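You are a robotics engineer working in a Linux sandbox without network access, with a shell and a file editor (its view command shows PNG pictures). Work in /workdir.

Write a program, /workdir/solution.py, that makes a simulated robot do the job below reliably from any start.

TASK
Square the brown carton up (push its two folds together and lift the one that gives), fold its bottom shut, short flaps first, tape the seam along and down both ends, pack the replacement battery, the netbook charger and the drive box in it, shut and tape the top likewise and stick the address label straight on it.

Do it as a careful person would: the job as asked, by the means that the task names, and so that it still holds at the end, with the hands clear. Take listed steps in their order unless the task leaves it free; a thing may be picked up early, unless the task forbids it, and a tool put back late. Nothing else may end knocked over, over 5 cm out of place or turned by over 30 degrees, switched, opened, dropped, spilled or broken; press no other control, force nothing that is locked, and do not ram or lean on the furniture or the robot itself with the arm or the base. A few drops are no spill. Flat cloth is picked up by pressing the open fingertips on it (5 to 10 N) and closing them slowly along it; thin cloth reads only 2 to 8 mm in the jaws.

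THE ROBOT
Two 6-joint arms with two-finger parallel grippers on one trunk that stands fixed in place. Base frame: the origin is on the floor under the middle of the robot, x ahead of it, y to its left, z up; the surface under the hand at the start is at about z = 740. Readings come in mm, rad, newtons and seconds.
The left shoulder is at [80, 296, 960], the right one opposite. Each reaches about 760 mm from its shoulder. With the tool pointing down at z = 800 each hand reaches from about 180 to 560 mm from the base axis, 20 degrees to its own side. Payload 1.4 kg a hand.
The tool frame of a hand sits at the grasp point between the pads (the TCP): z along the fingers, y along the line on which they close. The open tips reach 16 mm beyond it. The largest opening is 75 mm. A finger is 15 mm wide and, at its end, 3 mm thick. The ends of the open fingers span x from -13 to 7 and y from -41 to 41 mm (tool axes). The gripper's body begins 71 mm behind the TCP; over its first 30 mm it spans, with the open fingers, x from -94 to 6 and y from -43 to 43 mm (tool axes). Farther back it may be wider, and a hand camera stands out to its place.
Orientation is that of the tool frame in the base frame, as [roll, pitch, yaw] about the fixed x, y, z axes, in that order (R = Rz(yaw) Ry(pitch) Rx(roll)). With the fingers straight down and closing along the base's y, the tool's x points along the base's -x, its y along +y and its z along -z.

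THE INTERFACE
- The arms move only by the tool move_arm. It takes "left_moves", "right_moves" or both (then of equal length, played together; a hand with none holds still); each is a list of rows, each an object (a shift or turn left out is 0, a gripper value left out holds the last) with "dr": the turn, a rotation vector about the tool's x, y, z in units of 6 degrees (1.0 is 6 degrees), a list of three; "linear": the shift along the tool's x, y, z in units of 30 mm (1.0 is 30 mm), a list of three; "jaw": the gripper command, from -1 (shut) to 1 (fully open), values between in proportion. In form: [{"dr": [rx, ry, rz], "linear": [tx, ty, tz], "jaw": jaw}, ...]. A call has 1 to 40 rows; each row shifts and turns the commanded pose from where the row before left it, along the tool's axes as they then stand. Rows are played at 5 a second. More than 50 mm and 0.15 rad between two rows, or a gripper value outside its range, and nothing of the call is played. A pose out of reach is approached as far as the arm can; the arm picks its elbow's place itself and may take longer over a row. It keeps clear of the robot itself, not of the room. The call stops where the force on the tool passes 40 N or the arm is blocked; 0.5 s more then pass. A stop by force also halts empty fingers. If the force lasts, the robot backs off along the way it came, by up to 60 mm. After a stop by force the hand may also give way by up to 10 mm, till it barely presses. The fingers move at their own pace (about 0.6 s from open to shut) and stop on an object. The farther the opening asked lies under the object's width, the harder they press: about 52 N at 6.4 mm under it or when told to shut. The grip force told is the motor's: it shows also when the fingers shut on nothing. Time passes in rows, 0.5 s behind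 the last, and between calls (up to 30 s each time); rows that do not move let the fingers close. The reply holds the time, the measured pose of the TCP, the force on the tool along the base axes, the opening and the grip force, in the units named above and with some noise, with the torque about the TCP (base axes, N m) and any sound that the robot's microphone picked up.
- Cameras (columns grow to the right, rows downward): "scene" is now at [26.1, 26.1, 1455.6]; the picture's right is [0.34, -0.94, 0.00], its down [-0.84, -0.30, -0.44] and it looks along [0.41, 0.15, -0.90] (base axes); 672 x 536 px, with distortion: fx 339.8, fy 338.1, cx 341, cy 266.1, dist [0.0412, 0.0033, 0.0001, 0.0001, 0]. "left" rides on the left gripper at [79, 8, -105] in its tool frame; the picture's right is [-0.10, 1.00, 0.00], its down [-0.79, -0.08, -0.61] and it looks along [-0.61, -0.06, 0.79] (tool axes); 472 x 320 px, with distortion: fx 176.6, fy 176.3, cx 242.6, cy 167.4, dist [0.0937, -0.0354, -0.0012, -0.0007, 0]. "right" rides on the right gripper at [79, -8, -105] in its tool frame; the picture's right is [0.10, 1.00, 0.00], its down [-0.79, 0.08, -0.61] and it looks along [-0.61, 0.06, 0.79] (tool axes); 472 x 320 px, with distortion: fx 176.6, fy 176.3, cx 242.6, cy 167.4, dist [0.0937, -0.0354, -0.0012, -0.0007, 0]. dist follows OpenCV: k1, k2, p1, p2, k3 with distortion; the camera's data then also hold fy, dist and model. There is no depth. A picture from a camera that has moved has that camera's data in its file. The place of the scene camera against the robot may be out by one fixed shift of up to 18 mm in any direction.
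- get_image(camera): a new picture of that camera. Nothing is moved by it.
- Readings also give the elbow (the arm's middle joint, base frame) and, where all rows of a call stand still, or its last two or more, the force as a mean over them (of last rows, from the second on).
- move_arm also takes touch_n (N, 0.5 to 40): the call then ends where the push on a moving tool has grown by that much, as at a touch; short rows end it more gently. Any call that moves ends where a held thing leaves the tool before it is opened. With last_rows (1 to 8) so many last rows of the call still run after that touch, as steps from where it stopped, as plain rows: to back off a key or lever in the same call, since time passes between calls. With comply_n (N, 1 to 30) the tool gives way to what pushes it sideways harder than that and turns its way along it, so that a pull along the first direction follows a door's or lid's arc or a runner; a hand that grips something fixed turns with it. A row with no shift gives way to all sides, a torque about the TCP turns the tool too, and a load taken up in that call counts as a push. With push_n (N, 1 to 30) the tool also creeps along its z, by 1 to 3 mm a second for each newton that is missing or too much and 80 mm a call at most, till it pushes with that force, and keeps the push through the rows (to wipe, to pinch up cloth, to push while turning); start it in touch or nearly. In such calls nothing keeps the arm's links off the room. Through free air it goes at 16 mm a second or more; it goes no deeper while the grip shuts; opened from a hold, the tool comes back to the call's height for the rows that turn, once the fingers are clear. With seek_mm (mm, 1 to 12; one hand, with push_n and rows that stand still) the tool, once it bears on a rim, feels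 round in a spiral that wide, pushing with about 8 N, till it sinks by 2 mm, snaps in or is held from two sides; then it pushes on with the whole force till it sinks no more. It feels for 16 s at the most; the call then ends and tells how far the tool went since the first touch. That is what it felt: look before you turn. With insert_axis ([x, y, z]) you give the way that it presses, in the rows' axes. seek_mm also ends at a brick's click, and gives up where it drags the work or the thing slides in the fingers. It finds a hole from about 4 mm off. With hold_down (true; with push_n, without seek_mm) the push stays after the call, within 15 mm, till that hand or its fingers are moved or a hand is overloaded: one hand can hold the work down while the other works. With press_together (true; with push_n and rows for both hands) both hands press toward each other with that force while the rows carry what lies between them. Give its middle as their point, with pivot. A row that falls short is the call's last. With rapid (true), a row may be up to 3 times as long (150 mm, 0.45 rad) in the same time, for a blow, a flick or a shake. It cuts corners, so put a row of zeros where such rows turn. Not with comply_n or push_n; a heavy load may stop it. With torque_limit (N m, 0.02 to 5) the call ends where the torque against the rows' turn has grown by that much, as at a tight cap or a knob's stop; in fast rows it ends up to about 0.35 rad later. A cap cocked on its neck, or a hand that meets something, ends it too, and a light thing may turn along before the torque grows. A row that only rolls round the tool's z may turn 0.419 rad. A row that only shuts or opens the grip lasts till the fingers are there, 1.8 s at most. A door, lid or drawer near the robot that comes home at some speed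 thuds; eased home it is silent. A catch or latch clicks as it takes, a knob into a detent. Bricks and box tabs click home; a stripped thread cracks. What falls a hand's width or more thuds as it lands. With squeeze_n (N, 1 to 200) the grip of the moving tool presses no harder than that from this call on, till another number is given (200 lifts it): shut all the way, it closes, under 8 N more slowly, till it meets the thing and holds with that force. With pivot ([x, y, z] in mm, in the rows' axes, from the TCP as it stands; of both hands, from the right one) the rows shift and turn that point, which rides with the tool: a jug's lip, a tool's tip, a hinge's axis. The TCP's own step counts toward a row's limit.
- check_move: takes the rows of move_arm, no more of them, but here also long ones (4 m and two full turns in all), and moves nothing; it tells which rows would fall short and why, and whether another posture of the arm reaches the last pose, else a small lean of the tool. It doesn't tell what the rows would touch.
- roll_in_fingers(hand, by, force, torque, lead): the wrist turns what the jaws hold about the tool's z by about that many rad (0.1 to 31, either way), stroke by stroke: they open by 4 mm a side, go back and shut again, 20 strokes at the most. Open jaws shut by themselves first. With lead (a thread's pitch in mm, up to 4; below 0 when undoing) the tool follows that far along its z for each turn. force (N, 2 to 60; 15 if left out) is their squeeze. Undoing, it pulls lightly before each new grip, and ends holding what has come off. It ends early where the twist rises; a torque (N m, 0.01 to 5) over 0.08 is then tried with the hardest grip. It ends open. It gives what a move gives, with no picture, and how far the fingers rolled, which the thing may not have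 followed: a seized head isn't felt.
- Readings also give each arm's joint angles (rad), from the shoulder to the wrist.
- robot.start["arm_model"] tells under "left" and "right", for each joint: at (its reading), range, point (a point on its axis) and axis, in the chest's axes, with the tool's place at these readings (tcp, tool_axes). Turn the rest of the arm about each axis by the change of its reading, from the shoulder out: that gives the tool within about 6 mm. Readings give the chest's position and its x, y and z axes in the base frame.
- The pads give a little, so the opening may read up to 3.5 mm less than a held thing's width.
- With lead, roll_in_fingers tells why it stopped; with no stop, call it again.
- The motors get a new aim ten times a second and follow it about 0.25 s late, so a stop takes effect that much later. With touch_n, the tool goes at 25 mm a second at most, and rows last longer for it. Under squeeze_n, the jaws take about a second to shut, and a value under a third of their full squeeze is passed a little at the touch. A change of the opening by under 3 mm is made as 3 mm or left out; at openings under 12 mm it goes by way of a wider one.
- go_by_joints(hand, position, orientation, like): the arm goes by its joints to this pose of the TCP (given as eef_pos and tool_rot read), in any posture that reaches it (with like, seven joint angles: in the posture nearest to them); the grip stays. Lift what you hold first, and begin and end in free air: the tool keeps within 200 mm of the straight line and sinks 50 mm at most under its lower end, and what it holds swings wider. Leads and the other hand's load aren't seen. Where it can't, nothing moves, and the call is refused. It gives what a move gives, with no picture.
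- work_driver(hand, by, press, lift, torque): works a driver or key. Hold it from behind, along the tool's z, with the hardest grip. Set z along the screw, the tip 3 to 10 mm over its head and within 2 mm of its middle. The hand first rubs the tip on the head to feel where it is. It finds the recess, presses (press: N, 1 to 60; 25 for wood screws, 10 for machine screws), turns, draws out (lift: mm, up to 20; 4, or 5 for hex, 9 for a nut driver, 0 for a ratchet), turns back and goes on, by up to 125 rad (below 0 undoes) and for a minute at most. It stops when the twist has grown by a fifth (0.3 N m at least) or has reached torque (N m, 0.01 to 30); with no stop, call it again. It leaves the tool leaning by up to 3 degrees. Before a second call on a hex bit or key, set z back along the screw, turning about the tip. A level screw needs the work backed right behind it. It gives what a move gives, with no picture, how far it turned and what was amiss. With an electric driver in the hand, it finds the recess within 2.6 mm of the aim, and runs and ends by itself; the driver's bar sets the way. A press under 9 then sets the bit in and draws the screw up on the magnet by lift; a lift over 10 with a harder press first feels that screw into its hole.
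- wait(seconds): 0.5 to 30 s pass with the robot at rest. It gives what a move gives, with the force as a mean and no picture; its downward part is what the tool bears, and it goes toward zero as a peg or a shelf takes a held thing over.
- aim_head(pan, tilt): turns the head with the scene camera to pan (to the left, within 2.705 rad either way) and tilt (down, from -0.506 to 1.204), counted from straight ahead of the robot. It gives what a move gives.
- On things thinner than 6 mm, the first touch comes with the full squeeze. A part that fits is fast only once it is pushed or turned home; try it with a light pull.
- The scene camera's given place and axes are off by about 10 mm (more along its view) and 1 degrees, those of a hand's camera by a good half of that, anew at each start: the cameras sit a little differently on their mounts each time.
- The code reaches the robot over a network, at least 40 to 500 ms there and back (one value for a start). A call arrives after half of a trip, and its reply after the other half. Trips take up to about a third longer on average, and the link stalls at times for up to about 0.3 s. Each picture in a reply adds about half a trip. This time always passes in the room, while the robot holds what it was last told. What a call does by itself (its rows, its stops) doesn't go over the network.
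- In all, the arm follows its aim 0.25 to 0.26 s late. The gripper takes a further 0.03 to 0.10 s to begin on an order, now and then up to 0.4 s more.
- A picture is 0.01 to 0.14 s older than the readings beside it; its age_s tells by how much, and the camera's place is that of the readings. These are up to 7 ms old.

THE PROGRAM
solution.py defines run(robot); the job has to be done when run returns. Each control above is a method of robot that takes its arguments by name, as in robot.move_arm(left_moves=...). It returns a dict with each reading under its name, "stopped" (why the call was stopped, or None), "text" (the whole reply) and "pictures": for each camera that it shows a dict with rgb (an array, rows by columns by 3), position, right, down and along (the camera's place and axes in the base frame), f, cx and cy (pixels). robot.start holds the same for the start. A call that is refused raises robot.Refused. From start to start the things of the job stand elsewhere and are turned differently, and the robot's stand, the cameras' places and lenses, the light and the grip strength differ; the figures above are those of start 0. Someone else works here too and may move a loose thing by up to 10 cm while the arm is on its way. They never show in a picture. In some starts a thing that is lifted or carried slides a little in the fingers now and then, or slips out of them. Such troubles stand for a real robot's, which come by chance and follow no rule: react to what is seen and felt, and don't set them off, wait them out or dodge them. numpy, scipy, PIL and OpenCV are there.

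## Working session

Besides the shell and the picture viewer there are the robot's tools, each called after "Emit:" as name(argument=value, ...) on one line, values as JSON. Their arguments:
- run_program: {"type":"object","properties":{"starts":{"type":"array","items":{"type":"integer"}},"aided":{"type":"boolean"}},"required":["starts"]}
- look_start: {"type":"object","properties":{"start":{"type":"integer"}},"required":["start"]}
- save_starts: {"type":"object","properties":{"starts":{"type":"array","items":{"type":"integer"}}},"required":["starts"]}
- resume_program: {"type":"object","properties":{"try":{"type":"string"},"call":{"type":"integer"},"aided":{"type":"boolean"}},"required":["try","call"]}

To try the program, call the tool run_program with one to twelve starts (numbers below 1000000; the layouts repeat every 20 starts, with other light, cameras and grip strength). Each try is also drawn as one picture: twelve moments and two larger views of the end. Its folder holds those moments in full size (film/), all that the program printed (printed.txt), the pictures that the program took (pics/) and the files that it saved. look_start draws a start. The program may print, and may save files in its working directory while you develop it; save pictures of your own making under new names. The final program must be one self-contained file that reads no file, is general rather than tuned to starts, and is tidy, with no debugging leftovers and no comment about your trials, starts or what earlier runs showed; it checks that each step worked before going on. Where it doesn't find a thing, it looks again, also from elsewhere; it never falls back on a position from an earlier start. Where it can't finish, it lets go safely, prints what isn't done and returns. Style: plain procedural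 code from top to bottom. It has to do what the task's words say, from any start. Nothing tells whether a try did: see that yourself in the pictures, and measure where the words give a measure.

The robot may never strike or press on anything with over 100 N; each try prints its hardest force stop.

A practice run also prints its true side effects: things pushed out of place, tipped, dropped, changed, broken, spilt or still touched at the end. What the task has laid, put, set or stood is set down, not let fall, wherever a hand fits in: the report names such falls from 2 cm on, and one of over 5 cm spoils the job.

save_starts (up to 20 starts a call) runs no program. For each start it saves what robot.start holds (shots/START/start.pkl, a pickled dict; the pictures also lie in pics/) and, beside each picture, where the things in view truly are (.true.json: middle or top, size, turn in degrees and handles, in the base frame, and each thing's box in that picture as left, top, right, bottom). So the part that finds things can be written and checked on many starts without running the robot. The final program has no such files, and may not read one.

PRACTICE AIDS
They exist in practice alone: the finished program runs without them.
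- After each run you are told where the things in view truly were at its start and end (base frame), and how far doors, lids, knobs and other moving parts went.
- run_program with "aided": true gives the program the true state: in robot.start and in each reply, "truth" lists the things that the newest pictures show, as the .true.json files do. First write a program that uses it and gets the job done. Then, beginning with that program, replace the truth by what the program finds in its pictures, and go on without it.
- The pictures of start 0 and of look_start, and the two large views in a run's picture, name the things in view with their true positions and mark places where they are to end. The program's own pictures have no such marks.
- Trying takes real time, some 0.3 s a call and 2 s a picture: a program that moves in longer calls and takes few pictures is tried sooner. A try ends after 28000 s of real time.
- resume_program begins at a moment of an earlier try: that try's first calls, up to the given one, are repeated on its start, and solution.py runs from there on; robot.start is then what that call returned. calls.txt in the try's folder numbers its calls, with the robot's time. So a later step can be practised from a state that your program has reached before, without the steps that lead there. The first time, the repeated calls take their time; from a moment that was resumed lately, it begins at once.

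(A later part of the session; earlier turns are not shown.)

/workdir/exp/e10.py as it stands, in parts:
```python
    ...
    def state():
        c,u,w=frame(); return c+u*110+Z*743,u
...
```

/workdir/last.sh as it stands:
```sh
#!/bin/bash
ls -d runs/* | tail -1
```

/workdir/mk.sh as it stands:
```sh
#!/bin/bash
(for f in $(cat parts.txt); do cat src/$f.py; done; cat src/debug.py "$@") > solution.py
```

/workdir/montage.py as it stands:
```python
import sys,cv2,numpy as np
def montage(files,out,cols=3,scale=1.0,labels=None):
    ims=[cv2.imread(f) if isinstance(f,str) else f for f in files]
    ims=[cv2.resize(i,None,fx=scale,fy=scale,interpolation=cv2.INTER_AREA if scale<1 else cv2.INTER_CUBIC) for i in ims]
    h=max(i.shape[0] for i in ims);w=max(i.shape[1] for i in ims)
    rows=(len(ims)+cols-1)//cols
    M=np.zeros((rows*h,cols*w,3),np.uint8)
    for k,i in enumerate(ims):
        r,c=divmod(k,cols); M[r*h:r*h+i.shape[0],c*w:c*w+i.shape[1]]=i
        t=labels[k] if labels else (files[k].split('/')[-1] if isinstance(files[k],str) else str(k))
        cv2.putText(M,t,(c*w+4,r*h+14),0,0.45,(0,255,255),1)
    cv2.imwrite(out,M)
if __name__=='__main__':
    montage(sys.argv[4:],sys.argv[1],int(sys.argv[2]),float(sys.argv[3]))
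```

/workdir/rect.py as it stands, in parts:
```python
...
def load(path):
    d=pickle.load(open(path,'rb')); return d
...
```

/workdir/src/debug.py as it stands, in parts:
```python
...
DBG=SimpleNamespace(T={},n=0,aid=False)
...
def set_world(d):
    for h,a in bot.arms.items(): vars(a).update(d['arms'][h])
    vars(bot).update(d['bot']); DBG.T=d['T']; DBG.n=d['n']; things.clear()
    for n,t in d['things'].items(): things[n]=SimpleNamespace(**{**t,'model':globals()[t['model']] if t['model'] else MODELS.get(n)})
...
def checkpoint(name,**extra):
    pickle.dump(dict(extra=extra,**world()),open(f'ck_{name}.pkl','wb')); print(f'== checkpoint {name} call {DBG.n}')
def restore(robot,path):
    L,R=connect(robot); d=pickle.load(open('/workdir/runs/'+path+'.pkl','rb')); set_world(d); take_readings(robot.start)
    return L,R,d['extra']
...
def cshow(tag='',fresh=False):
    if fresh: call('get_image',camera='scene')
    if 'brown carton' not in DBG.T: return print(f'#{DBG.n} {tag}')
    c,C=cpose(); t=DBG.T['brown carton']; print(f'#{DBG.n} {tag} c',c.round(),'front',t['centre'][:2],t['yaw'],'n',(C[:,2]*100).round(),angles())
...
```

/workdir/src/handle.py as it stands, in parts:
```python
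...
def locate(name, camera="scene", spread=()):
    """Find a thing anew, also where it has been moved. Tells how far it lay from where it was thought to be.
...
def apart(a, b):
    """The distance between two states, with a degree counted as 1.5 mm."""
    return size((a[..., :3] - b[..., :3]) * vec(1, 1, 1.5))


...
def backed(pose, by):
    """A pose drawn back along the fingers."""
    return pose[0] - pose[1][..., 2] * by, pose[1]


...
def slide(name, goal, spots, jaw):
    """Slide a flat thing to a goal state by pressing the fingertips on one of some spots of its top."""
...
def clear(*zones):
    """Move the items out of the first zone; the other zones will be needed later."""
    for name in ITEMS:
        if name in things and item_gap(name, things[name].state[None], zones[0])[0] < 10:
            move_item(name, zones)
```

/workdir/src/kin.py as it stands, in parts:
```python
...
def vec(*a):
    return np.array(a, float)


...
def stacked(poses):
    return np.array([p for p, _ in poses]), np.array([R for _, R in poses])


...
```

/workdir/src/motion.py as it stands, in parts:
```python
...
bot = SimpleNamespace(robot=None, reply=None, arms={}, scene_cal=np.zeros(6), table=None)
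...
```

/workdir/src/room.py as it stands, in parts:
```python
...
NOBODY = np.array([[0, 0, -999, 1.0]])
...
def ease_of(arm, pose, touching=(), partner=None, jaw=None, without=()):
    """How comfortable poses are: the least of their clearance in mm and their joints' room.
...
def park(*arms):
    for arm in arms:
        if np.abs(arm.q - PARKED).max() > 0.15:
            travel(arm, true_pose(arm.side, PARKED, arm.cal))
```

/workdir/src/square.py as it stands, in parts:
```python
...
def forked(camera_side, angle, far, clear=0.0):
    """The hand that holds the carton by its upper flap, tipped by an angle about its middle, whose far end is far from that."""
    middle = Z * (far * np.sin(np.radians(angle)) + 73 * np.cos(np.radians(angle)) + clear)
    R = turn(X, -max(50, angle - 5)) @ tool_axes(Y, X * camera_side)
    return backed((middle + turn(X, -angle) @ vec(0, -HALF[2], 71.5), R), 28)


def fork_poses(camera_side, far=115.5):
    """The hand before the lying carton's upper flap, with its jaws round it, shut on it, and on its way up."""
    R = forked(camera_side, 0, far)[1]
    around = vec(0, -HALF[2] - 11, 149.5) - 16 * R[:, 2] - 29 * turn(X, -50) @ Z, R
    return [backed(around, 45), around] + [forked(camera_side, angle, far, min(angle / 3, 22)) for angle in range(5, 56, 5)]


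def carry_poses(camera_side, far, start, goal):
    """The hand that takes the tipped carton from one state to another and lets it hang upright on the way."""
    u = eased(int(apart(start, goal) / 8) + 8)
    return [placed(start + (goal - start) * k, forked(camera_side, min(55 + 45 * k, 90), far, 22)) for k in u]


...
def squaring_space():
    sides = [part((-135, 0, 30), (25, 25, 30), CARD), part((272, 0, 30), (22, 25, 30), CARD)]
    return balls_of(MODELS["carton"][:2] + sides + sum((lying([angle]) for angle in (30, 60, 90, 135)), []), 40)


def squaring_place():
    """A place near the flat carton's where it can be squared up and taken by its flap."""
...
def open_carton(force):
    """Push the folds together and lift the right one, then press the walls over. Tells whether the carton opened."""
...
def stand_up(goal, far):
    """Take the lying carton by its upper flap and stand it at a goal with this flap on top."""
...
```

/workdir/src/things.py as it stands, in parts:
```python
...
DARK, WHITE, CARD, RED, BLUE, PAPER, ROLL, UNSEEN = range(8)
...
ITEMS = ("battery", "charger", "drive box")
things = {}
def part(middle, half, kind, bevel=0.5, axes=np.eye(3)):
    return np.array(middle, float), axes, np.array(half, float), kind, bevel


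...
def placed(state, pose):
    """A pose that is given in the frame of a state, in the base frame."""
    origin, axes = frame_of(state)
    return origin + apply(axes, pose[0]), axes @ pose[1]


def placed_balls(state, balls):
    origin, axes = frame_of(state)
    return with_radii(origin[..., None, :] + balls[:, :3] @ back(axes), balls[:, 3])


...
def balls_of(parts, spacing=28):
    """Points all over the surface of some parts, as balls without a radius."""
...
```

```bash
cd /workdir && cat exp/fold.py; echo -----; cat exp/gun.py; echo -----; cat exp/tape.py; echo -----; cat exp/e34.py exp/e35.py exp/e36.py; echo ----; cat scan9.py
```

```text
TOOLS=[tool_axes(turn(Z,az)@turn(Y,-tilt)@-Z,turn(Z,az)@turn(Y,-tilt)@turn(Z,roll)@X) for tilt in (0,15,30,45,60,72)
       for az in (range(0,360,30 if tilt<40 else 20) if tilt else (0,)) for roll in range(0,360,30)]
SHANK=np.r_[2:6,8:20]
def ranked(arm,spots,cost,jaw=0,at=TIP,keep=25,tools=TOOLS):
    """spots: (tip position, thin boxes that only the fingertips may touch)"""
    out=[]
    for T in tools:
        k=cost(T)
        if k>30: continue
        e=30; bodies=[]
        for p,boxes in spots:
            q,m=joints_for(arm,p-T@at,T); e=min(e,np.degrees(m)*1.5)
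            if e<0: break
            b=body(arm,q,jaw); bodies.append(b); g=gaps(b); g[:12]=gaps(b[:12],skip=('carton',)); e=min(e,g.min())
            for box in boxes: e=min(e,10+3*box_gap(b[SHANK],box).min(),box_gap(b[20:],box).min())
            if e<0: break
        else: out.append((e-k,T,bodies,e))
    return sorted(out,key=lambda o:-o[0])[:keep]
def best_pair(A,B):
    best=(-999,)
    for a in A:
        for b in B:
            if a[0]+b[0]+min(a[0],b[0])>best[0]:
                gap=min((ball_gap(p,q)+12*(np.arange(len(p))<12)).min() for p,q in zip(a[2],b[2]))
                s=a[0]+b[0]+min(a[0],b[0])+3*min(gap-45,0)
                if s>best[0]: best=(s,a,b,gap)
    print('  pair',[(round(o[3]),round(o[0]),(o[1][:,2]*10).round(),(o[1][:,0]*10).round()) for o in best[1:3]],round(best[3]))
    return best[1][1],best[2][1]
def flap_axes(inw,th): return Z*np.cos(np.radians(th))+inw*np.sin(np.radians(th)),inw*np.cos(np.radians(th))-Z*np.sin(np.radians(th))
def flap_box(hinge,inw,th,half):
    a,n=flap_axes(inw,th); return hinge+a*35,np.column_stack([a,np.cross(n,a),n]),vec(35,half,1.5)
def fold_pair(L,R,c,out,zh,long,top,torque,hold,offs=0):
    """out: outward direction of the left hand's flap"""
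    side=np.cross(Z,out); side=side*np.sign(side[1]) if long else side
    half,reach=(110,71.5) if long else (68,111.5)
    S=[(L,-out,c+out*reach+Z*zh,side*offs),(R,out,c-out*reach+Z*zh,-side*offs)]
    def tip_at(inw,hinge,off,th):
        a,n=flap_axes(inw,th); return hinge+off+a*np.interp(th,[0,90,135],[58,46 if long else 50,54])-n*4
    fixed=[] if long else [flap_box(c+s*side*71.5+Z*(zh+4),-s*side,0,110) for s in (1,-1)]
    C=np.column_stack([out,np.cross(Z,out),Z]); room['carton']=[(c+Z*(zh+740)/2,C,vec(reach,half+3,(zh-740)/2))]
    lists=[]
    for a,inw,hinge,off in S:
        spots=[(tip_at(inw,hinge,off,th),fixed+[flap_box(h,i,max(th,0),half) for _,i,h,_ in S]) for th in (-20,0,45,90,min(top,135))[:5-long]]
        if not long: room.pop('carton',0)
        lists.append(ranked(a,spots,lambda T:12*np.linalg.norm(T[:,2]-unit(inw*.6-Z))))
    Ts=best_pair(*lists)
    room['carton']=[(c+Z*(zh+72+740)/2,C,vec(reach,half+3,(zh+72-740)/2))]
    for (a,inw,hinge,off),T in zip(S,Ts):
        a.jaw=0; travel(a,(tip_at(inw,hinge,off,-25)-T@TIP,T))
    settle(L,R)
    def sweep(ths,f):
        return follow(*[(a,[(tip_at(inw,hinge,off,th)-T@TIP,T) for th in ths],flap_axes(inw,ths[-1])[1]*f*torque/0.05) for (a,inw,hinge,off),T in zip(S,Ts)],learn=False,rest=0)
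    sweep(np.linspace(-25,0,5)[1:],0); last=0
    for th in list(range(10,top-4,10))+[top,top]:
        moves=[]
        for (a,inw,hinge,off),T in zip(S,Ts):
            n0,n1=flap_axes(inw,last)[1],flap_axes(inw,th)[1]; f=felt(a); model=[torque/0.05*min(t/45,1) for t in (last,th)]
            f=turn(np.cross(Z,inw),th-last)@(0.75*f+0.25*n0*model[0])+n1*(model[1]-model[0]); f=f*min(1,14/np.linalg.norm(f))
            moves.append((a,[(tip_at(inw,hinge,off,t)-T@TIP,T) for t in np.linspace(last,th,4)[1:]],f))
        follow(*moves,learn=False); last=th
        print(th,angles(),*[x for a in (L,R) for x in (felt(a),(pose_of(a)[0]-a.goal[0]).round())])
    call('wait',seconds=hold); cshow('held')
    sweep(np.linspace(top,top-60,7)[1:],0); sweep(np.linspace(top-60,top-75,3)[1:],0)
    follow(*[(a,line(a.goal,(a.goal[0]-inw*40-a.goal[1][:,2]*60,a.goal[1]))) for a,inw,_,_ in S],learn=False); cshow('off')
def flap_tip(hinge,inw,th,r=50):
    a,n=flap_axes(inw,th); return hinge+a*r-n*4
def fold_long(L,R,c,out,zh):
    half,reach=110,71.5
    S={'left':(L,-out,c+out*reach+Z*zh),'right':(R,out,c-out*reach+Z*zh)}
    C=np.column_stack([out,np.cross(Z,out),Z]); room['carton']=[(c+Z*(zh+740)/2,C,vec(reach,half+3,(zh-740)/2))]
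    lists=[]
    for k,(a,inw,hinge) in S.items():
        up=[flap_box(h,i,0,half) for _,i,h in S.values()]; opp=up[k=='left']
        fold=[(flap_tip(hinge,inw,th),[opp,flap_box(hinge,inw,max(th,0),half)]) for th in (-20,0,90)]
        anvil=[(hinge-inw*4-Z*12,up)]*3
        lists.append(ranked(a,fold+anvil if k=='left' else anvil+fold,lambda T:14*np.linalg.norm(T[:,2]-unit(inw-Z*.8))))
    Ts=dict(zip(SIDES,best_pair(*lists)))
    room['carton']=[(c+Z*(zh+72+740)/2,C,vec(reach,half+3,(zh+72-740)/2))]
    def at(a,p): return p-Ts[a.side]@TIP,Ts[a.side]
    for a,inw,hinge in S.values():
        a.jaw=0; travel(a,at(a,flap_tip(hinge,inw,-20)))
    for ka,kb in (SIDES,SIDES[::-1]):
        (a,inw,hinge),(b,_,hb)=S[ka],S[kb]; back=at(b,hb+inw*4-Z*12)
        follow((a,line(a.goal,at(a,flap_tip(hinge,inw,-20)),10)),(b,line(b.goal,at(b,hb+inw*18-Z*12),10))); settle(L,R)
        follow((a,line(a.goal,at(a,flap_tip(hinge,inw,0)),6)),(b,line(b.goal,back,6))); last=0
        for th in (5,10,15,20,25,30,37,45,55,65,75,85,92,92):
            n0,n1=flap_axes(inw,last)[1],flap_axes(inw,th)[1]; model=[np.interp(t,[0,18,30,90],[0,8,7,7]) for t in (last,th)]
            f=turn(np.cross(Z,inw),th-last)@(0.75*felt(a)+0.25*n0*model[0])+n1*(model[1]-model[0]); f=f*min(1,14/np.linalg.norm(f))
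            follow((a,[at(a,flap_tip(hinge,inw,t)) for t in np.linspace(last,th,3)[1:]],f),(b,[back]*2,-inw*(f@inw)),learn=False); last=th
            cc,CC=cpose(); print(th,angles(),(cc-c)[:2].round(),(CC[:2,0]*100).round(),felt(a),(pose_of(a)[0]-a.goal[0]).round(),felt(b),(pose_of(b)[0]-b.goal[0]).round())
        call('wait',seconds=20)
        follow((a,[at(a,flap_tip(hinge,inw,t)) for t in np.linspace(85,25,7)],0*Z),(b,[back]*7,0*Z),learn=False)
        follow((a,line(a.goal,at(a,flap_tip(hinge,inw,-20)),10)),(b,line(b.goal,at(b,hb+inw*18-Z*12),10)),learn=False); cshow('off')
    follow(*[(a,line(a.goal,(a.goal[0]-a.goal[1][:,2]*60,a.goal[1]))) for a,inw,_ in S.values()])
def drag_by_flap(a,c,inw,zh,c1,deg):
    p=c-inw*71.5+Z*(zh+48); M=turn(Z,deg); p1=c1+M@(p-c); best=(-999,)
    for s in (1,-1):
        for k in (-.5,-.25,0,.25,.5):
            T=tool_axes(-Z+np.cross(Z,inw)*k,s*np.cross(Z,inw)); e=min(ease_of(a,P,touching=('carton',),jaw=30) for P in ((p,T),(p+Z*50,T),(p1,M@T),(p1+Z*50,M@T)))
            if e>best[0]: best=(e,T)
    T=best[1]; a.jaw=40; travel(a,(p+Z*50,T)); settle(a); go(a,p,step=8); settle(a); set_jaw(a,0,squeeze_n=20); print('pinch',best[0],a.width)
    follow((a,[(c+(c1-c)*k+turn(Z,deg*k)@(p-c)+Z*2,turn(Z,deg*k)@T) for k in eased(14)])); settle(a); set_jaw(a,40); go(a,p1+Z*55,step=10); cshow('dragged')
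-----
ROLLER=vec(142,-50,0); GCOM=vec(20,0,0)
def grip(beta,camside,gx=-55):
    z=vec(np.sin(np.radians(beta)),0,-np.cos(np.radians(beta)))
    return vec(gx,-17.5,0),tool_axes(z,camside*X)
def hand_for(o,G,gr): return o+G@gr[0],G@gr[1]
def gun_from(arm,gr):
    p,R=pose_of(arm); G=R@gr[1].T; return p-G@gr[0],G
def roller_pose(r,s,eps):
    e=np.radians(eps); gx=-(np.cos(e)*s+np.sin(e)*Z); gz=np.cross(Z,s); G=np.column_stack([gx,np.cross(gz,gx),gz])
    return r-G@ROLLER,G
def take(R,gr):
    g,G=gunframe(); p,T=hand_for(g,G,gr); R.jaw=50
    follow((R,swing(R,R.goal,(p-T[:,2]*70,T)))); settle(R); go(R,p,step=10); settle(R); set_jaw(R,0)
    R.load=(4.5,gr[1].T@(GCOM-gr[0]))
def put(R,gr,o,G):
    p,T=hand_for(o,G,gr)
    go(R,R.goal[0]+Z*25,step=8); go(R,p+Z*25,T); settle(R); go(R,p,step=6); R.load=None; go(R,p,learn=False); set_jaw(R,50); go(R,p-T[:,2]*80)
def regrasp(R):
    g,G=gunframe(); g1=grip(0,-1,-60); take(R,g1)
    G2=turn(Z,50); put(R,g1,g+G@vec(35,9,0)-G2@vec(35,9,0),G2)
    call('get_image',camera='right'); print(DBG.T['red tape gun'])
    gr=grip(30,1); g,G=gunframe(); p,T=hand_for(g,G,gr)
    follow((R,swing(R,R.goal,(p-T[:,2]*70+Z*30,T))))
    take(R,gr); brief(R); print(R.width,DBG.T['red tape gun'])
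    go(R,R.goal[0]+Z*150,step=12)
    return gr
GUN_BALLS=np.array([(x,-17.5,0,18) for x in range(-140,-20,22)]+[(35+28*np.cos(a),9+28*np.sin(a),0,36) for a in np.arange(6)*np.pi/3]+[(105,-20,z,18) for z in(-15,15)]+[(142,-50,z,13) for z in(-17,0,17)],float)
def hold_gun(R,gr):
    R.holds=np.c_[(GUN_BALLS[:,:3]-gr[0])@gr[1],GUN_BALLS[:,3]]; room.pop('red tape gun',None)
-----
def take(R,gr,g=None,G=None):
    if g is None: g,G=gunframe()
    p,T=hand_for(g,G,gr); R.jaw=50; room.pop('red tape gun',None)
    room['gun']=[(g+G@vec(35,9,0),G,vec(54,54,29)),(g+G@vec(-90,-17,0),G,vec(66,11,15)),(g+G@vec(120,-35,0),G,vec(35,27,29))]
    travel(R,(p-T[:,2]*60,T)); settle(R); go(R,p,step=10); settle(R); set_jaw(R,0,squeeze_n=200); room.pop('gun')
    R.load=(4.5,gr[1].T@(GCOM-gr[0])); print('took',R.width)
def regrasp(R,gr):
    call('get_image',camera='scene'); g,G=gunframe(); g1=grip(0,-1,-60); take(R,g1)
    G2=turn(Z,50); g2=g+G@vec(35,9,0)-G2@vec(35,9,0); put(R,g1,g2,G2)
    call('get_image',camera='right')
    if not hasattr(DBG,'dry'): g2,G2=gunframe()
    take(R,gr,g2,G2); hold_gun(R,gr); go(R,R.goal[0]+Z*120,step=12)
def hold_pose(c,s,top,along,dz=0):
    T=tool_axes(-Z-s*0.75,s); return c+s*along+Z*(top+dz)-T@vec(-6,0,16),T
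def hold_flaps(a,c,s,top,along=55):
    a.jaw=50; travel(a,hold_pose(c,s,top,along,55)); settle(a); a.jaw=30
    follow((a,line(a.goal,hold_pose(c,s,top,along),6),-Z*16),ramp=50,learn=False); follow((a,[a.goal]*2,-Z*17),learn=False)
def taper(R,gr,c,s,top):
    R.point=gr[1].T@(ROLLER-gr[0]); n=np.cross(Z,s)
    P=lambda a,z,e: hand_for(*roller_pose(c+s*a+Z*(top+z),s,e),gr)
    st=[None]
    def mv(a,z,e,fa=0,fz=0,step=5,tag=''):
        k0=st[0]; k1=vec(a,z,e); st[0]=k1
        m=int(np.ceil(max(np.linalg.norm((k1-k0)[:2])/step,abs(k1-k0)[2]/2.5,2)))
        follow((R,[P(*(k0+(k1-k0)*i/m)) for i in range(1,m+1)],s*fa+Z*fz),learn=False)
        o,G=gun_from(R,gr); r=o+G@ROLLER-c-Z*top; f=felt(R); call('get_image',camera='scene'); cc,CC=cpose()
        print(DBG.n,tag,(a,z,e),'at',vec(r@s,r@n,r[2]).round(),'e%.0f'%np.degrees(np.arcsin(-G[2,0])),'f',vec(f@s,f@n,f[2]).round(),'c',vec((cc-c)@s,(cc-c)@n,cc[2]).round(),angles())
    return P,st,mv
def taper(R,gr,c,s,top,off):
    R.point=gr[1].T@(ROLLER-gr[0]); n=np.cross(Z,s); F=np.column_stack([s,n,Z])
    P=lambda a,z,e: hand_for(*roller_pose(c+s*a+Z*(top+z)+F@off,s,e),gr)
    st=[None]
    def where():
        o,G=gun_from(R,gr); return (o+G@ROLLER-c-Z*top)@F-off,G
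    def mv(a,z,e,fa=0,fz=0,step=5,learn=False):
        k0=st[0]; k1=vec(a,z,e); st[0]=k1
        m=int(np.ceil(max(np.linalg.norm((k1-k0)[:2])/step,abs(k1-k0)[2]/2.5,2)))
        follow((R,[P(*(k0+(k1-k0)*i/m)) for i in range(1,m+1)],s*fa+Z*fz),learn=learn,rest=2)
        r,G=where(); f=felt(R); call('get_image',camera='scene'); cc,CC=cpose()
        print(DBG.n,(a,z,e),'at',r.round(),'e%.0f'%np.degrees(np.arcsin(-G[2,0])),'f',(f@F).round(),'c',((cc-c)@F).round(),angles().replace('lw:87',''))
        return r
    return P,st,mv
-----
def run(robot):
    L,R,_=restore(robot,'040_start3/ck_c'); gr=grip(30,1)
    c,u,w=cframe(); c[2]=0; s=-u; top=904; room['carton']=[(c+Z*842,np.column_stack([u,w,Z]),vec(113,73,102))]
    park(L); regrasp(R,gr); checkpoint('a')
    P,st,mv=taper(R,gr,c,s,top)
    travel(R,P(-150,-50,78)); settle(R); st[0]=vec(-150,-50,78)
    hold_flaps(L,c,s,top); cshow('held'); brief(L); snap('left','l0'); checkpoint('b')
    c,u,w=cframe(); c[2]=0; s=-u; P,st,mv=taper(R,gr,c,s,top); st[0]=vec(-150,-50,78)
    mv(-128,-50,78); mv(-124,-50,78,7); mv(-124,-25,75,7,2); mv(-124,0,72,7,3); mv(-121,8,70,6,-3); mv(-112,12,68,3,-10); mv(-80,12,66,3,-13); snap('left','l1'); snap('scene','s1')
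    L.jaw=30; go(L,L.goal[0]+Z*40+s*30,push=0*Z,learn=False); go(L,L.goal[0]+Z*20+s*90,learn=False); mv(-60,12,65,3,-13); snap('left','l2'); checkpoint('c',c=c,s=s)
    print([n for n in DBG.T if 'carton' not in n])
def run(robot):
    L,R,_=restore(robot,'041_start3/ck_b'); gr=grip(30,1); top=904
    c,u,w=cframe(); c[2]=0; s=-u; off=vec(0,10,0); P,st,mv=taper(R,gr,c,s,top,off); st[0]=vec(-150,-50,78)
    mv(-138,-52,78,learn=True); settle(R); mv(-128,-52,78,1); r=mv(-128,-52,78,4); off[0]+=r[0]+125
    mv(-125,-35,76,4,1); mv(-125,-15,74,3,1); mv(-125,-8,73,0,1); mv(-124,14,72,0,1); mv(-110,15,70,1,0); snap('left','l0')
    mv(-108,12,70,1,-5); mv(-100,12,69,1,-12); mv(-70,12,66,1,-12); mv(-55,12,65,1,-12); snap('left','l1'); checkpoint('a',c=c,s=s,off=off)
    L.jaw=30; go(L,L.goal[0]+Z*40+s*30,push=0*Z,learn=False); go(L,L.goal[0]+Z*20+s*90,learn=False); snap('left','l2'); park(L)
    mv(0,12,57,1,-12); mv(50,12,50,1,-12); mv(90,12,44,1,-11); mv(102,12,43,1,-1); checkpoint('b',c=c,s=s,off=off); snap('scene','s1')
    mv(124,12,42,1,0); mv(126,-10,42,0,-1); mv(125,-30,44,-1,-1); mv(125,-48,45,-1,-1); snap('scene','s2'); checkpoint('c',c=c,s=s,off=off)
    mv(125,-50,52,-1,-1); mv(125,-50,62,0,-2);  mv(135,-55,72,0,-2); mv(165,-50,72,0,0); snap('scene','s3'); checkpoint('d')
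def run(robot):
    L,R,_=restore(robot,'042_start3/ck_d'); c,u,w=cframe(); s=-u; c[2]=0
    snap('scene','s0'); print(1)
    go(R,R.goal[0]+Z*40+s*20,step=8); go(R,R.goal[0]+Z*90,step=8); snap('scene','s1'); print(2)
    R.point=TIP; park(R); snap('scene','s2'); print(3)
    look(L,c+s*270+Z*980,c+s*110+Z*880,'l0',lift=0.45)
    park(L); R.holds=()
    look(L,c+s*0+w*20+Z*1130,c+Z*900,'l1',lift=0.45)
----
exec(open('off.py').read()); exec(open('exp/gun.py').read())
K=np.array([(-125,-45,72),(-125,12,68),(-55,12,64),(30,12,54),(100,12,44),(125,12,44),(125,-48,44)])
R.jaw=22; PARK=body(L,vec(-1.3,0,1.25,1.2,np.pi/2,0))
TOOLS=np.array([tool_axes(turn(Z,az)@turn(Y,-tilt)@-Z,turn(Z,az)@turn(Y,-tilt)@turn(Z,roll)@X) for tilt in (0,20,35,50,62)
       for az in (range(0,360,30) if tilt else (0,)) for roll in range(0,360,45)])
G=[]
for beta in (0,15,30,45):
    gr=grip(beta,1,-50); hold_gun(R,gr); G.append((beta,gr,R.holds))
def stack(P): return np.array([p for p,_ in P]),np.array([r for _,r in P])
def ev(xc,yc,az,top):
    s=turn(Z,az)@X; n=np.cross(s,Z); c=vec(xc,yc,0); best=(-9,)
    C=np.column_stack([s,-n,Z]); room['carton']=[(c+Z*(top+740)/2,C,vec(113,73,(top-740)/2))]
    for beta,gr,R.holds in G:
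        P=stack([hand_for(*roller_pose(c+s*k[0]+Z*(top+k[1]),s,k[2]),gr) for k in K])
        e=ease_of(R,P,('carton','table'),PARK).min()
        if e<max(best[0],5): continue
        B=body(R,joints_for(R,*P)[0])
        T=np.array([tool_axes(-Z-s*np.tan(np.radians(t)),s*k) for t in (15,25,37,50,60) for k in (1,-1)])
        h1=max(ease_of(L,(c+s*a+Z*top-T@TIP,T),('carton',),B[:3].reshape(-1,4),40).max() for a in (40,70))
        h2=max(ease_of(L,(c+s*a+n*52+Z*top-TOOLS@TIP,TOOLS),('carton',),B[4:].reshape(-1,4),0).max() for a in (-40,20,70))
        best=max(best,(round(min(e,h1,h2)),beta,round(e),round(h1),round(h2)))
    return best
if __name__=='__main__':
  for xc in (340,380,420,460,500):
    print('x',xc)
    for yc in (-240,-160,-80,0,80):
        res=[]
        for az in range(75,181,15):
            a,b=ev(xc,yc,az,905),ev(xc,yc,az,835)
            if max(a[0],b[0])>3: res.append('%d:%s/%s'%(az,a[0],b[0])+('(b%d %d %d %d)'%a[1:] if len(a)>1 else ''))
        if res: print('   y',yc,*res)
```

```bash
cd /workdir && cat > exp/f3.py <<'EOF'
def run(robot):
    L,R,_=restore(robot,'045_start33/ck_a'); DBG.aid=True
    if bot.table is None: bot.table=(things['leaflet'].state[0]-600,things['leaflet'].state[1]+260)
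    S=squaring_place(); print(things['carton'].state,S,bot.table,{n:things[n].state for n in ITEMS})
    F=vec(390,-40,90)
    clear(placed_balls(S,squaring_space()),placed_balls(F,balls_of([part((0,0,20),(140,140,20),CARD,140)],20)))
    if apart(S,things['carton'].state)>0: slide('carton',S,[vec(x,y,9) for x in (0,70,140) for y in (-25,25)],75)
    checkpoint('b')
    for force in (21,25,28):
        if open_carton(force): break
    cshow('opened',True); checkpoint('c')
    park(L,R); print(locate('carton','scene',[3]),things['carton'].state)
    clear(placed_balls(F,balls_of([part((0,0,20),(140,140,20),CARD,140)],20)))
    print(stand_up(F,115.5)); park(L,R); print(locate('carton','scene'),things['carton'].state); cshow('up',True); checkpoint('d')
EOF
./mk.sh exp/f3.py && python -c "import solution"
```

```text
(no output)
```

Emit:
resume_program(try="045_start33", call=61, aided=true)

```text
start 33: the program ran to its end; ended at 444 s after 141 calls; force stops 0; side effects: none; picture: runs/047_start33/film.png
truly, at the start (base frame, mm): brown carton middle [249.0, 105.0, 742.0], turned -74.0 degrees; replacement battery middle [371.0, 323.0, 749.0], turned 168.0 degrees; brown carton inside top [211.0, 94.0, 813.0], turned -74.0 degrees; netbook charger middle [498.0, 48.0, 754.0], turned 109.0 degrees; drive box middle [516.0, 206.0, 751.0], turned 175.0 degrees; address label middle [506.0, -178.0, 815.0], turned -98.0 degrees; brown carton back wall middle [287.0, -30.0, 751.0], turned to 178.0 degrees (shut 90.0, open 0.0); brown carton back bottom flap middle [209.0, -52.0, 751.0], turned to 0.0 degrees (shut 90.0, open 0.0); brown carton back top flap middle [366.0, -8.0, 751.0], turned to 0.0 degrees (shut 90.0, open 0.0); brown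 carton left top flap middle [313.0, 165.0, 748.0], turned to 0.0 degrees (shut 90.0, open 0.0); brown carton front bottom flap middle [171.0, 83.0, 742.0], turned to 0.0 degrees (shut 90.0, open 0.0); brown carton left wall middle [238.0, 143.0, 748.0], turned to 2.0 degrees (shut 90.0, open 0.0); brown carton front top flap middle [328.0, 127.0, 742.0], turned to 0.0 degrees (shut 90.0, open 0.0); brown carton left bottom flap middle [164.0, 122.0, 748.0], turned to 0.0 degrees (shut 90.0, open 0.0); label feeder middle [531.0, -182.0, 777.0], turned -98.0 degrees; red tape gun middle [460.0, -357.0, 769.0], turned 2.0 degrees
truly, at the end (base frame, mm): brown carton middle [332.0, -8.0, 856.0], turned -68.0 degrees; replacement battery middle [371.0, 323.0, 749.0], turned 168.0 degrees; brown carton inside top [398.0, 19.0, 896.0], turned -68.0 degrees; netbook charger middle [530.0, 98.0, 754.0], turned 109.0 degrees; drive box middle [533.0, 239.0, 751.0], turned 152.0 degrees; address label middle [506.0, -178.0, 815.0], turned -98.0 degrees; folded blue t-shirt middle [313.0, -680.0, 771.0], turned -89.0 degrees; folded grey t-shirt middle [305.0, -688.0, 750.0], turned -91.0 degrees
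truly, parts that move: brown carton back wall turns from 90 (shut) to 0 (open) degrees: 178 at the start, 45 to 178 on the way, 106.8 at the end; brown carton back bottom flap turns from 90 (shut) to 0 (open) degrees: 0 at the start, -38.5 to 11.1 on the way, 1.1 at the end; brown carton back top flap turns from 90 (shut) to 0 (open) degrees: 0 at the start, -4.4 to 5 on the way, -0.5 at the end; brown carton left top flap turns from 90 (shut) to 0 (open) degrees: 0 at the start, -1.6 to 1.4 on the way, -1.4 at the end; brown carton front bottom flap turns from 90 (shut) to 0 (open) degrees: 0 at the start, 0 to 0.4 on the way, 0.4 at the end; brown carton left wall turns from 90 (shut) to 0 (open) degrees: 2 at the start, 2 to 135 on the way, 73.2 at the end; brown carton front top flap turns from 90 (shut) to 0 (open) degrees: 0 at the start, 0 to 7.1 on the way, 1.3 at the end; brown carton left bottom flap turns from 90 (shut) to 0 (open) degrees: 0 at the start, 0 to 0 on the way, -0 at the end
   r p [ 326.  -130.9  822.6] err [-7.5 -4.9 -4.4] [-1.3  1.4 -0.2] felt [0.8 8.3 0.5] w 50.8
    l p [338.7 213.5 758.3] err [-0.7  0.1 -0.3] [-0.2  0.2  0.2] felt [-0.1 -7.6  0.2] w 0.0
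#151 th45 c [332.  33. 790.] front [336.0, 86.0] -94.0 n [100.  -6.  -0.] lw:40
    r p [ 325.7 -103.6  861.5] err [-8.3 -6.5 -2.6] [-1.8  1.7 -0.3] felt [ 0.9  6.8 -1.3] w 50.6
    l p [339.9 214.2 758.4] err [ 0.5  0.8 -0.2] [ 0.1  0.1 -0.3] felt [ 0.1 -6.2 -0.5] w 0.0
#153 th70 c [335.  65. 811.] front [336.0, 85.0] -94.0 n [100.  -6.  -0.] lw:73
    r p [329.  -39.1 900.9] err [-5.9  5.9  7.6] [ 1.4  0.5 -0.2] felt [ 0.6  3.8 -4.8] w 50.2
    l p [340.6 214.6 757.9] err [ 1.2  1.2 -0.7] [ 0.6 -0.   0. ] felt [-0.1 -5.  -0. ] w 0.0
#155 th90 c [336.  90. 814.] front [336.0, 85.0] -93.0 n [100.  -6.  -0.] lw:94
    r p [332.   10.7 905.9] err [-3.7  7.1  7.2] [ 1.8 -0.  -0.2] felt [ 0.3  2.  -6.1] w 50.2
    l p [340.4 214.1 757.6] err [ 0.9  0.7 -0.9] [ 0.4 -0.2 -0. ] felt [-0.1 -3.1  0.4] w 0.0
#157 th100 c [336.  94. 814.] front [336.0, 84.0] -93.0 n [100.  -6.  -0.] lw:98
    r p [332.3  21.1 905.4] err [-3.9 -6.8  8.7] [-0.2  1.1 -0.1] felt [ 0.4  2.4 -9.2] w 50.2
    l p [339.4 214.3 758.2] err [ 0.   0.9 -0.3] [ 0.2 -0.1 -0.2] felt [ 0.  -2.1 -0.1] w 0.2
#161 over c [338. 134. 793.] front [336.0, 84.0] -93.0 n [100.  -6.  -0.] lw:135
    r p [336.6 102.1 866. ] err [-1.  -4.7 12.7] [-0.6  0.  -0.5] felt [-0.   1.2 -9.2] w 50.2
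#165 opened c [330.  70. 814.] front [330.0, 69.0] -92.0 n [100.  -3.  -0.] lw:90
== checkpoint c call 165
10.704541561916876 [336.2  82.1 -92.6  88.1]
-72.5030360650225 right 1 [390. -40. -90.]
#181 around c [331.  68. 814.] front [331.0, 69.0] -92.0 n [100.  -3.  -0.] lw:89
#185 shut c [354.  71. 816.] front [349.0, 73.0] -92.0 n [100.  -3.  -7.] bbf:-38 ftf:4 lw:88
3.8
#188 lifted c [370.  76. 862.] front [332.0, 80.0] -91.0 n [ 84.  -2. -54.] bbf:-17 ftf:2 lw:87
  [192] STOP stopped in row 3 (right hand): the arm was blocked; the commanded pose is now the measured one
#193 hang c [467.  22. 873.] front [406.0, 59.0] -91.0 n [ 13.  16. -98.] bbf:11 btf:4 lw:58 rbf:-3
#196 down c [458.  20. 872.] front [398.0, 59.0] -87.0 n [ 13.  16. -98.] bbf:10 btf:-4 lw:53 rbf:-3
    r p [494.  -21.2 968.2] err [34.9 18.8 40.3] [  5.6 -11.7   2. ] felt [-3.1 -1.9 -8.7] w 2.9
True
65.74023288203823 [402.7  17.4 -70.4 161.    0.   -0.   -0.   -0. ]
#202 up c [404.  -1. 856.] front [332.0, -8.0] -68.0 n [  -0.   -0. -100.] lw:73
== checkpoint d call 202
```

```bash
cd /workdir && head -c 2500 $(./last.sh)/printed.txt; cat > t10.py <<'EOF'
exec(open('off.py').read())
set_world(pickle.load(open('runs/047_start33/ck_c.pkl','rb')))
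state=vec(336.2,82.1,-92.6); far=115.5
for arm in (L,R):
  for cs in (1,-1):
    for goal in (vec(390,-40,-90),vec(390,40,-90),vec(350,80,-90)):
      poses=[placed(state,p) for p in fork_poses(cs,far)]+carry_poses(cs,far,state,goal)+[placed(goal,backed(forked(cs,90,far),60))]
      print(arm.side,cs,goal,ease_of(arm,stacked(poses),(),NOBODY,58,ITEMS+('carton',)).round().astype(int))
EOF
python t10.py
```

```text
[252.1 109.9 -74.1] [342.1  89.9 -98.1] (np.float64(210.0), np.float64(425.0)) {'battery': array([371.3, 330.6, 168. ]), 'charger': array([500.2,  52.7, 109.3]), 'drive box': array([518.8, 214.2,  -5.1])}
move charger 10 left [500.  53. 109.] [530. 100. 109.] 15.0
take charger left 39.9
move drive box 11 left [519. 214.  -5.] [530. 250. -28.] 0.0
take drive box left 54.8
== checkpoint b call 124
#139 lift c [337.  17. 746.] front [339.0, 87.0] -91.0 n [100.  -3.  -0.] 
#141 lift c [337.  16. 746.] front [339.0, 86.0] -92.0 n [100.  -3.  -0.] 
#143 lift c [336.  16. 749.] front [339.0, 86.0] -92.0 n [100.  -3.  -0.] lw:4
#145 lift c [336.  17. 754.] front [339.0, 86.0] -92.0 n [100.  -4.  -0.] lw:8
#147 th15 c [336.  18. 759.] front [338.0, 86.0] -92.0 n [100.  -4.  -0.] lw:12
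    r p [ 330.7 -138.7  801.8] err [-2.7 -4.3 -2.9] [-0.9  0.4 -0.1] felt [ 0.4 14.2 -0.4] w 51.2
    l p [339.9 214.  757.7] err [ 0.5  0.6 -0.8] [ 0.1 -0.2  0. ] felt [ -0.4 -13.6   0.4] w 0.0
#149 th25 c [332.  20. 770.] front [336.0, 85.0] -93.0 n [100.  -6.  -0.] lw:21
    r p [ 326.  -130.9  822.6] err [-7.5 -4.9 -4.4] [-1.3  1.4 -0.2] felt [0.8 8.3 0.5] w 50.8
    l p [338.7 213.5 758.3] err [-0.7  0.1 -0.3] [-0.2  0.2  0.2] felt [-0.1 -7.6  0.2] w 0.0
#151 th45 c [332.  33. 790.] front [336.0, 86.0] -94.0 n [100.  -6.  -0.] lw:40
    r p [ 325.7 -103.6  861.5] err [-8.3 -6.5 -2.6] [-1.8  1.7 -0.3] felt [ 0.9  6.8 -1.3] w 50.6
    l p [339.9 214.2 758.4] err [ 0.5  0.8 -0.2] [ 0.1  0.1 -0.3] felt [ 0.1 -6.2 -0.5] w 0.0
#153 th70 c [335.  65. 811.] front [336.0, 85.0] -94.0 n [100.  -6.  -0.] lw:73
    r p [329.  -39.1 900.9] err [-5.9  5.9  7.6] [ 1.4  0.5 -0.2] felt [ 0.6  3.8 -4.8] w 50.2
    l p [340.6 214.6 757.9] err [ 1.2  1.2 -0.7] [ 0.6 -0.   0. ] felt [-0.1 -5.  -0. ] w 0.0
#155 th90 c [336.  90. 814.] front [336.0, 85.0] -93.0 n [100.  -6.  -0.] lw:94
    r p [332.   10.7 905.9] err [-3.7  7.1  7.2] [ 1.8 -0.  -0.2] felt [ 0.3  2.  -6.1] w 50.2
    l p [340.4 214.1 757.6] err [ 0.9  0.7 -0.9] [ 0.4 -0.2 -0. ] felt [-0.1 -3.1  0.4] w 0.0
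#157 th100 c [336.  94. 814.] front [336.0, 84.0] -93.0 n [100.  -6.  -0.] lw:98
    r p [332.3  21.1 905.4] err [-3.9 -6.8  8.7] [-0.2  1.1 -0.1] felt [ 0.4  2.4 -9.2] w 50.2
    l p [339.4 214.3 758.2] err [ 0.   0.9 -0.3] [ 0.2 -0.1 -0.2] felt [ 0.  -2.1 -0.1] w 0.2
#161 over c [338. 134. 793.] front [336.0, 84.0] -93.0 n [100.  -6.  -0.] lw:135
    r p [336.6 102.1 866. ] err [-1.  -4.7 12.7] [-0.6  0.  -0.5] felt [-0.   1.2 -9.2] left 1 [390. -40. -90.] [-107  -93  -80  -78  -76  -74  -72  -70  -68  -66  -64  -63  -61  -62  -62  -62  -63  -63  -63  -64  -64  -64  -65  -65  -65  -65  -65  -65  -65  -65  -66  -66  -67
  -67  -68  -68  -69  -72]
left 1 [390.  40. -90.] [-107  -93  -80  -78  -76  -74  -72  -70  -68  -66  -64  -63  -61  -61  -61  -60  -60  -60  -59  -58  -58  -57  -56  -56  -55  -56  -56  -56  -56  -57]
left 1 [350.  80. -90.] [-107  -93  -80  -78  -76  -74  -72  -70  -68  -66  -64  -63  -61  -61  -60  -59  -57  -55  -53  -53  -53  -53  -54]
left -1 [390. -40. -90.] [   8    0   46   60   74   77   75   73   72   71   71   71   72   69   67   65   62   58   55   51   46   41   36   30   24   16    6  -63  -63  -72  -78  -82  -86
  -90  -93  -95  -97 -108]
left -1 [390.  40. -90.] [  8   0  46  60  74  77  75  73  72  71  71  71  72  69  65  61  57  51  46  39  32  24  16   6 -53 -58 -66 -66 -66 -72]
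left -1 [350.  80. -90.] [ 8  0 46 60 74 77 75 73 72 71 71 71 72 66 59 51 42 32 22 17 17 17  3]
right 1 [390. -40. -90.] [  8   1  43  46  42  40  37  35  33  32  31  31  31  30  29  28  27  26  24  23  21  18  15  12   9   4 -51 -62 -65 -66 -66 -66 -66 -67 -67 -67 -67 -72]
right 1 [390.  40. -90.] [   8    1   43   46   42   40   37   35   33   32   31   31   31   28   26   22   17   10  -54  -57  -64  -72  -80  -88  -92  -93  -93  -93  -93 -104]
right 1 [350.  80. -90.] [   8    1   43   46   42   40   37   35   33   32   31   31   31   25   17  -51  -62  -75  -88  -95  -95  -96 -107]
right -1 [390. -40. -90.] [-131 -122 -112 -111 -109 -107 -105 -103 -101  -99  -97  -96  -94  -93  -92  -90  -89  -87  -85  -83  -80  -78  -76  -73  -70  -68  -65  -63  -61  -58  -57  -55  -54
  -53  -52  -52  -51  -51]
right -1 [390.  40. -90.] [-131 -122 -112 -111 -109 -107 -105 -103 -101  -99  -97  -96  -94  -93  -91  -89  -87  -84  -82  -79  -76  -74  -71  -68  -66  -65  -65  -64  -63  -73]
right -1 [350.  80. -90.] [-131 -122 -112 -111 -109 -107 -105 -103 -101  -99  -97  -96  -94  -92  -90  -87  -84  -80  -76  -74  -74  -73  -74]
```

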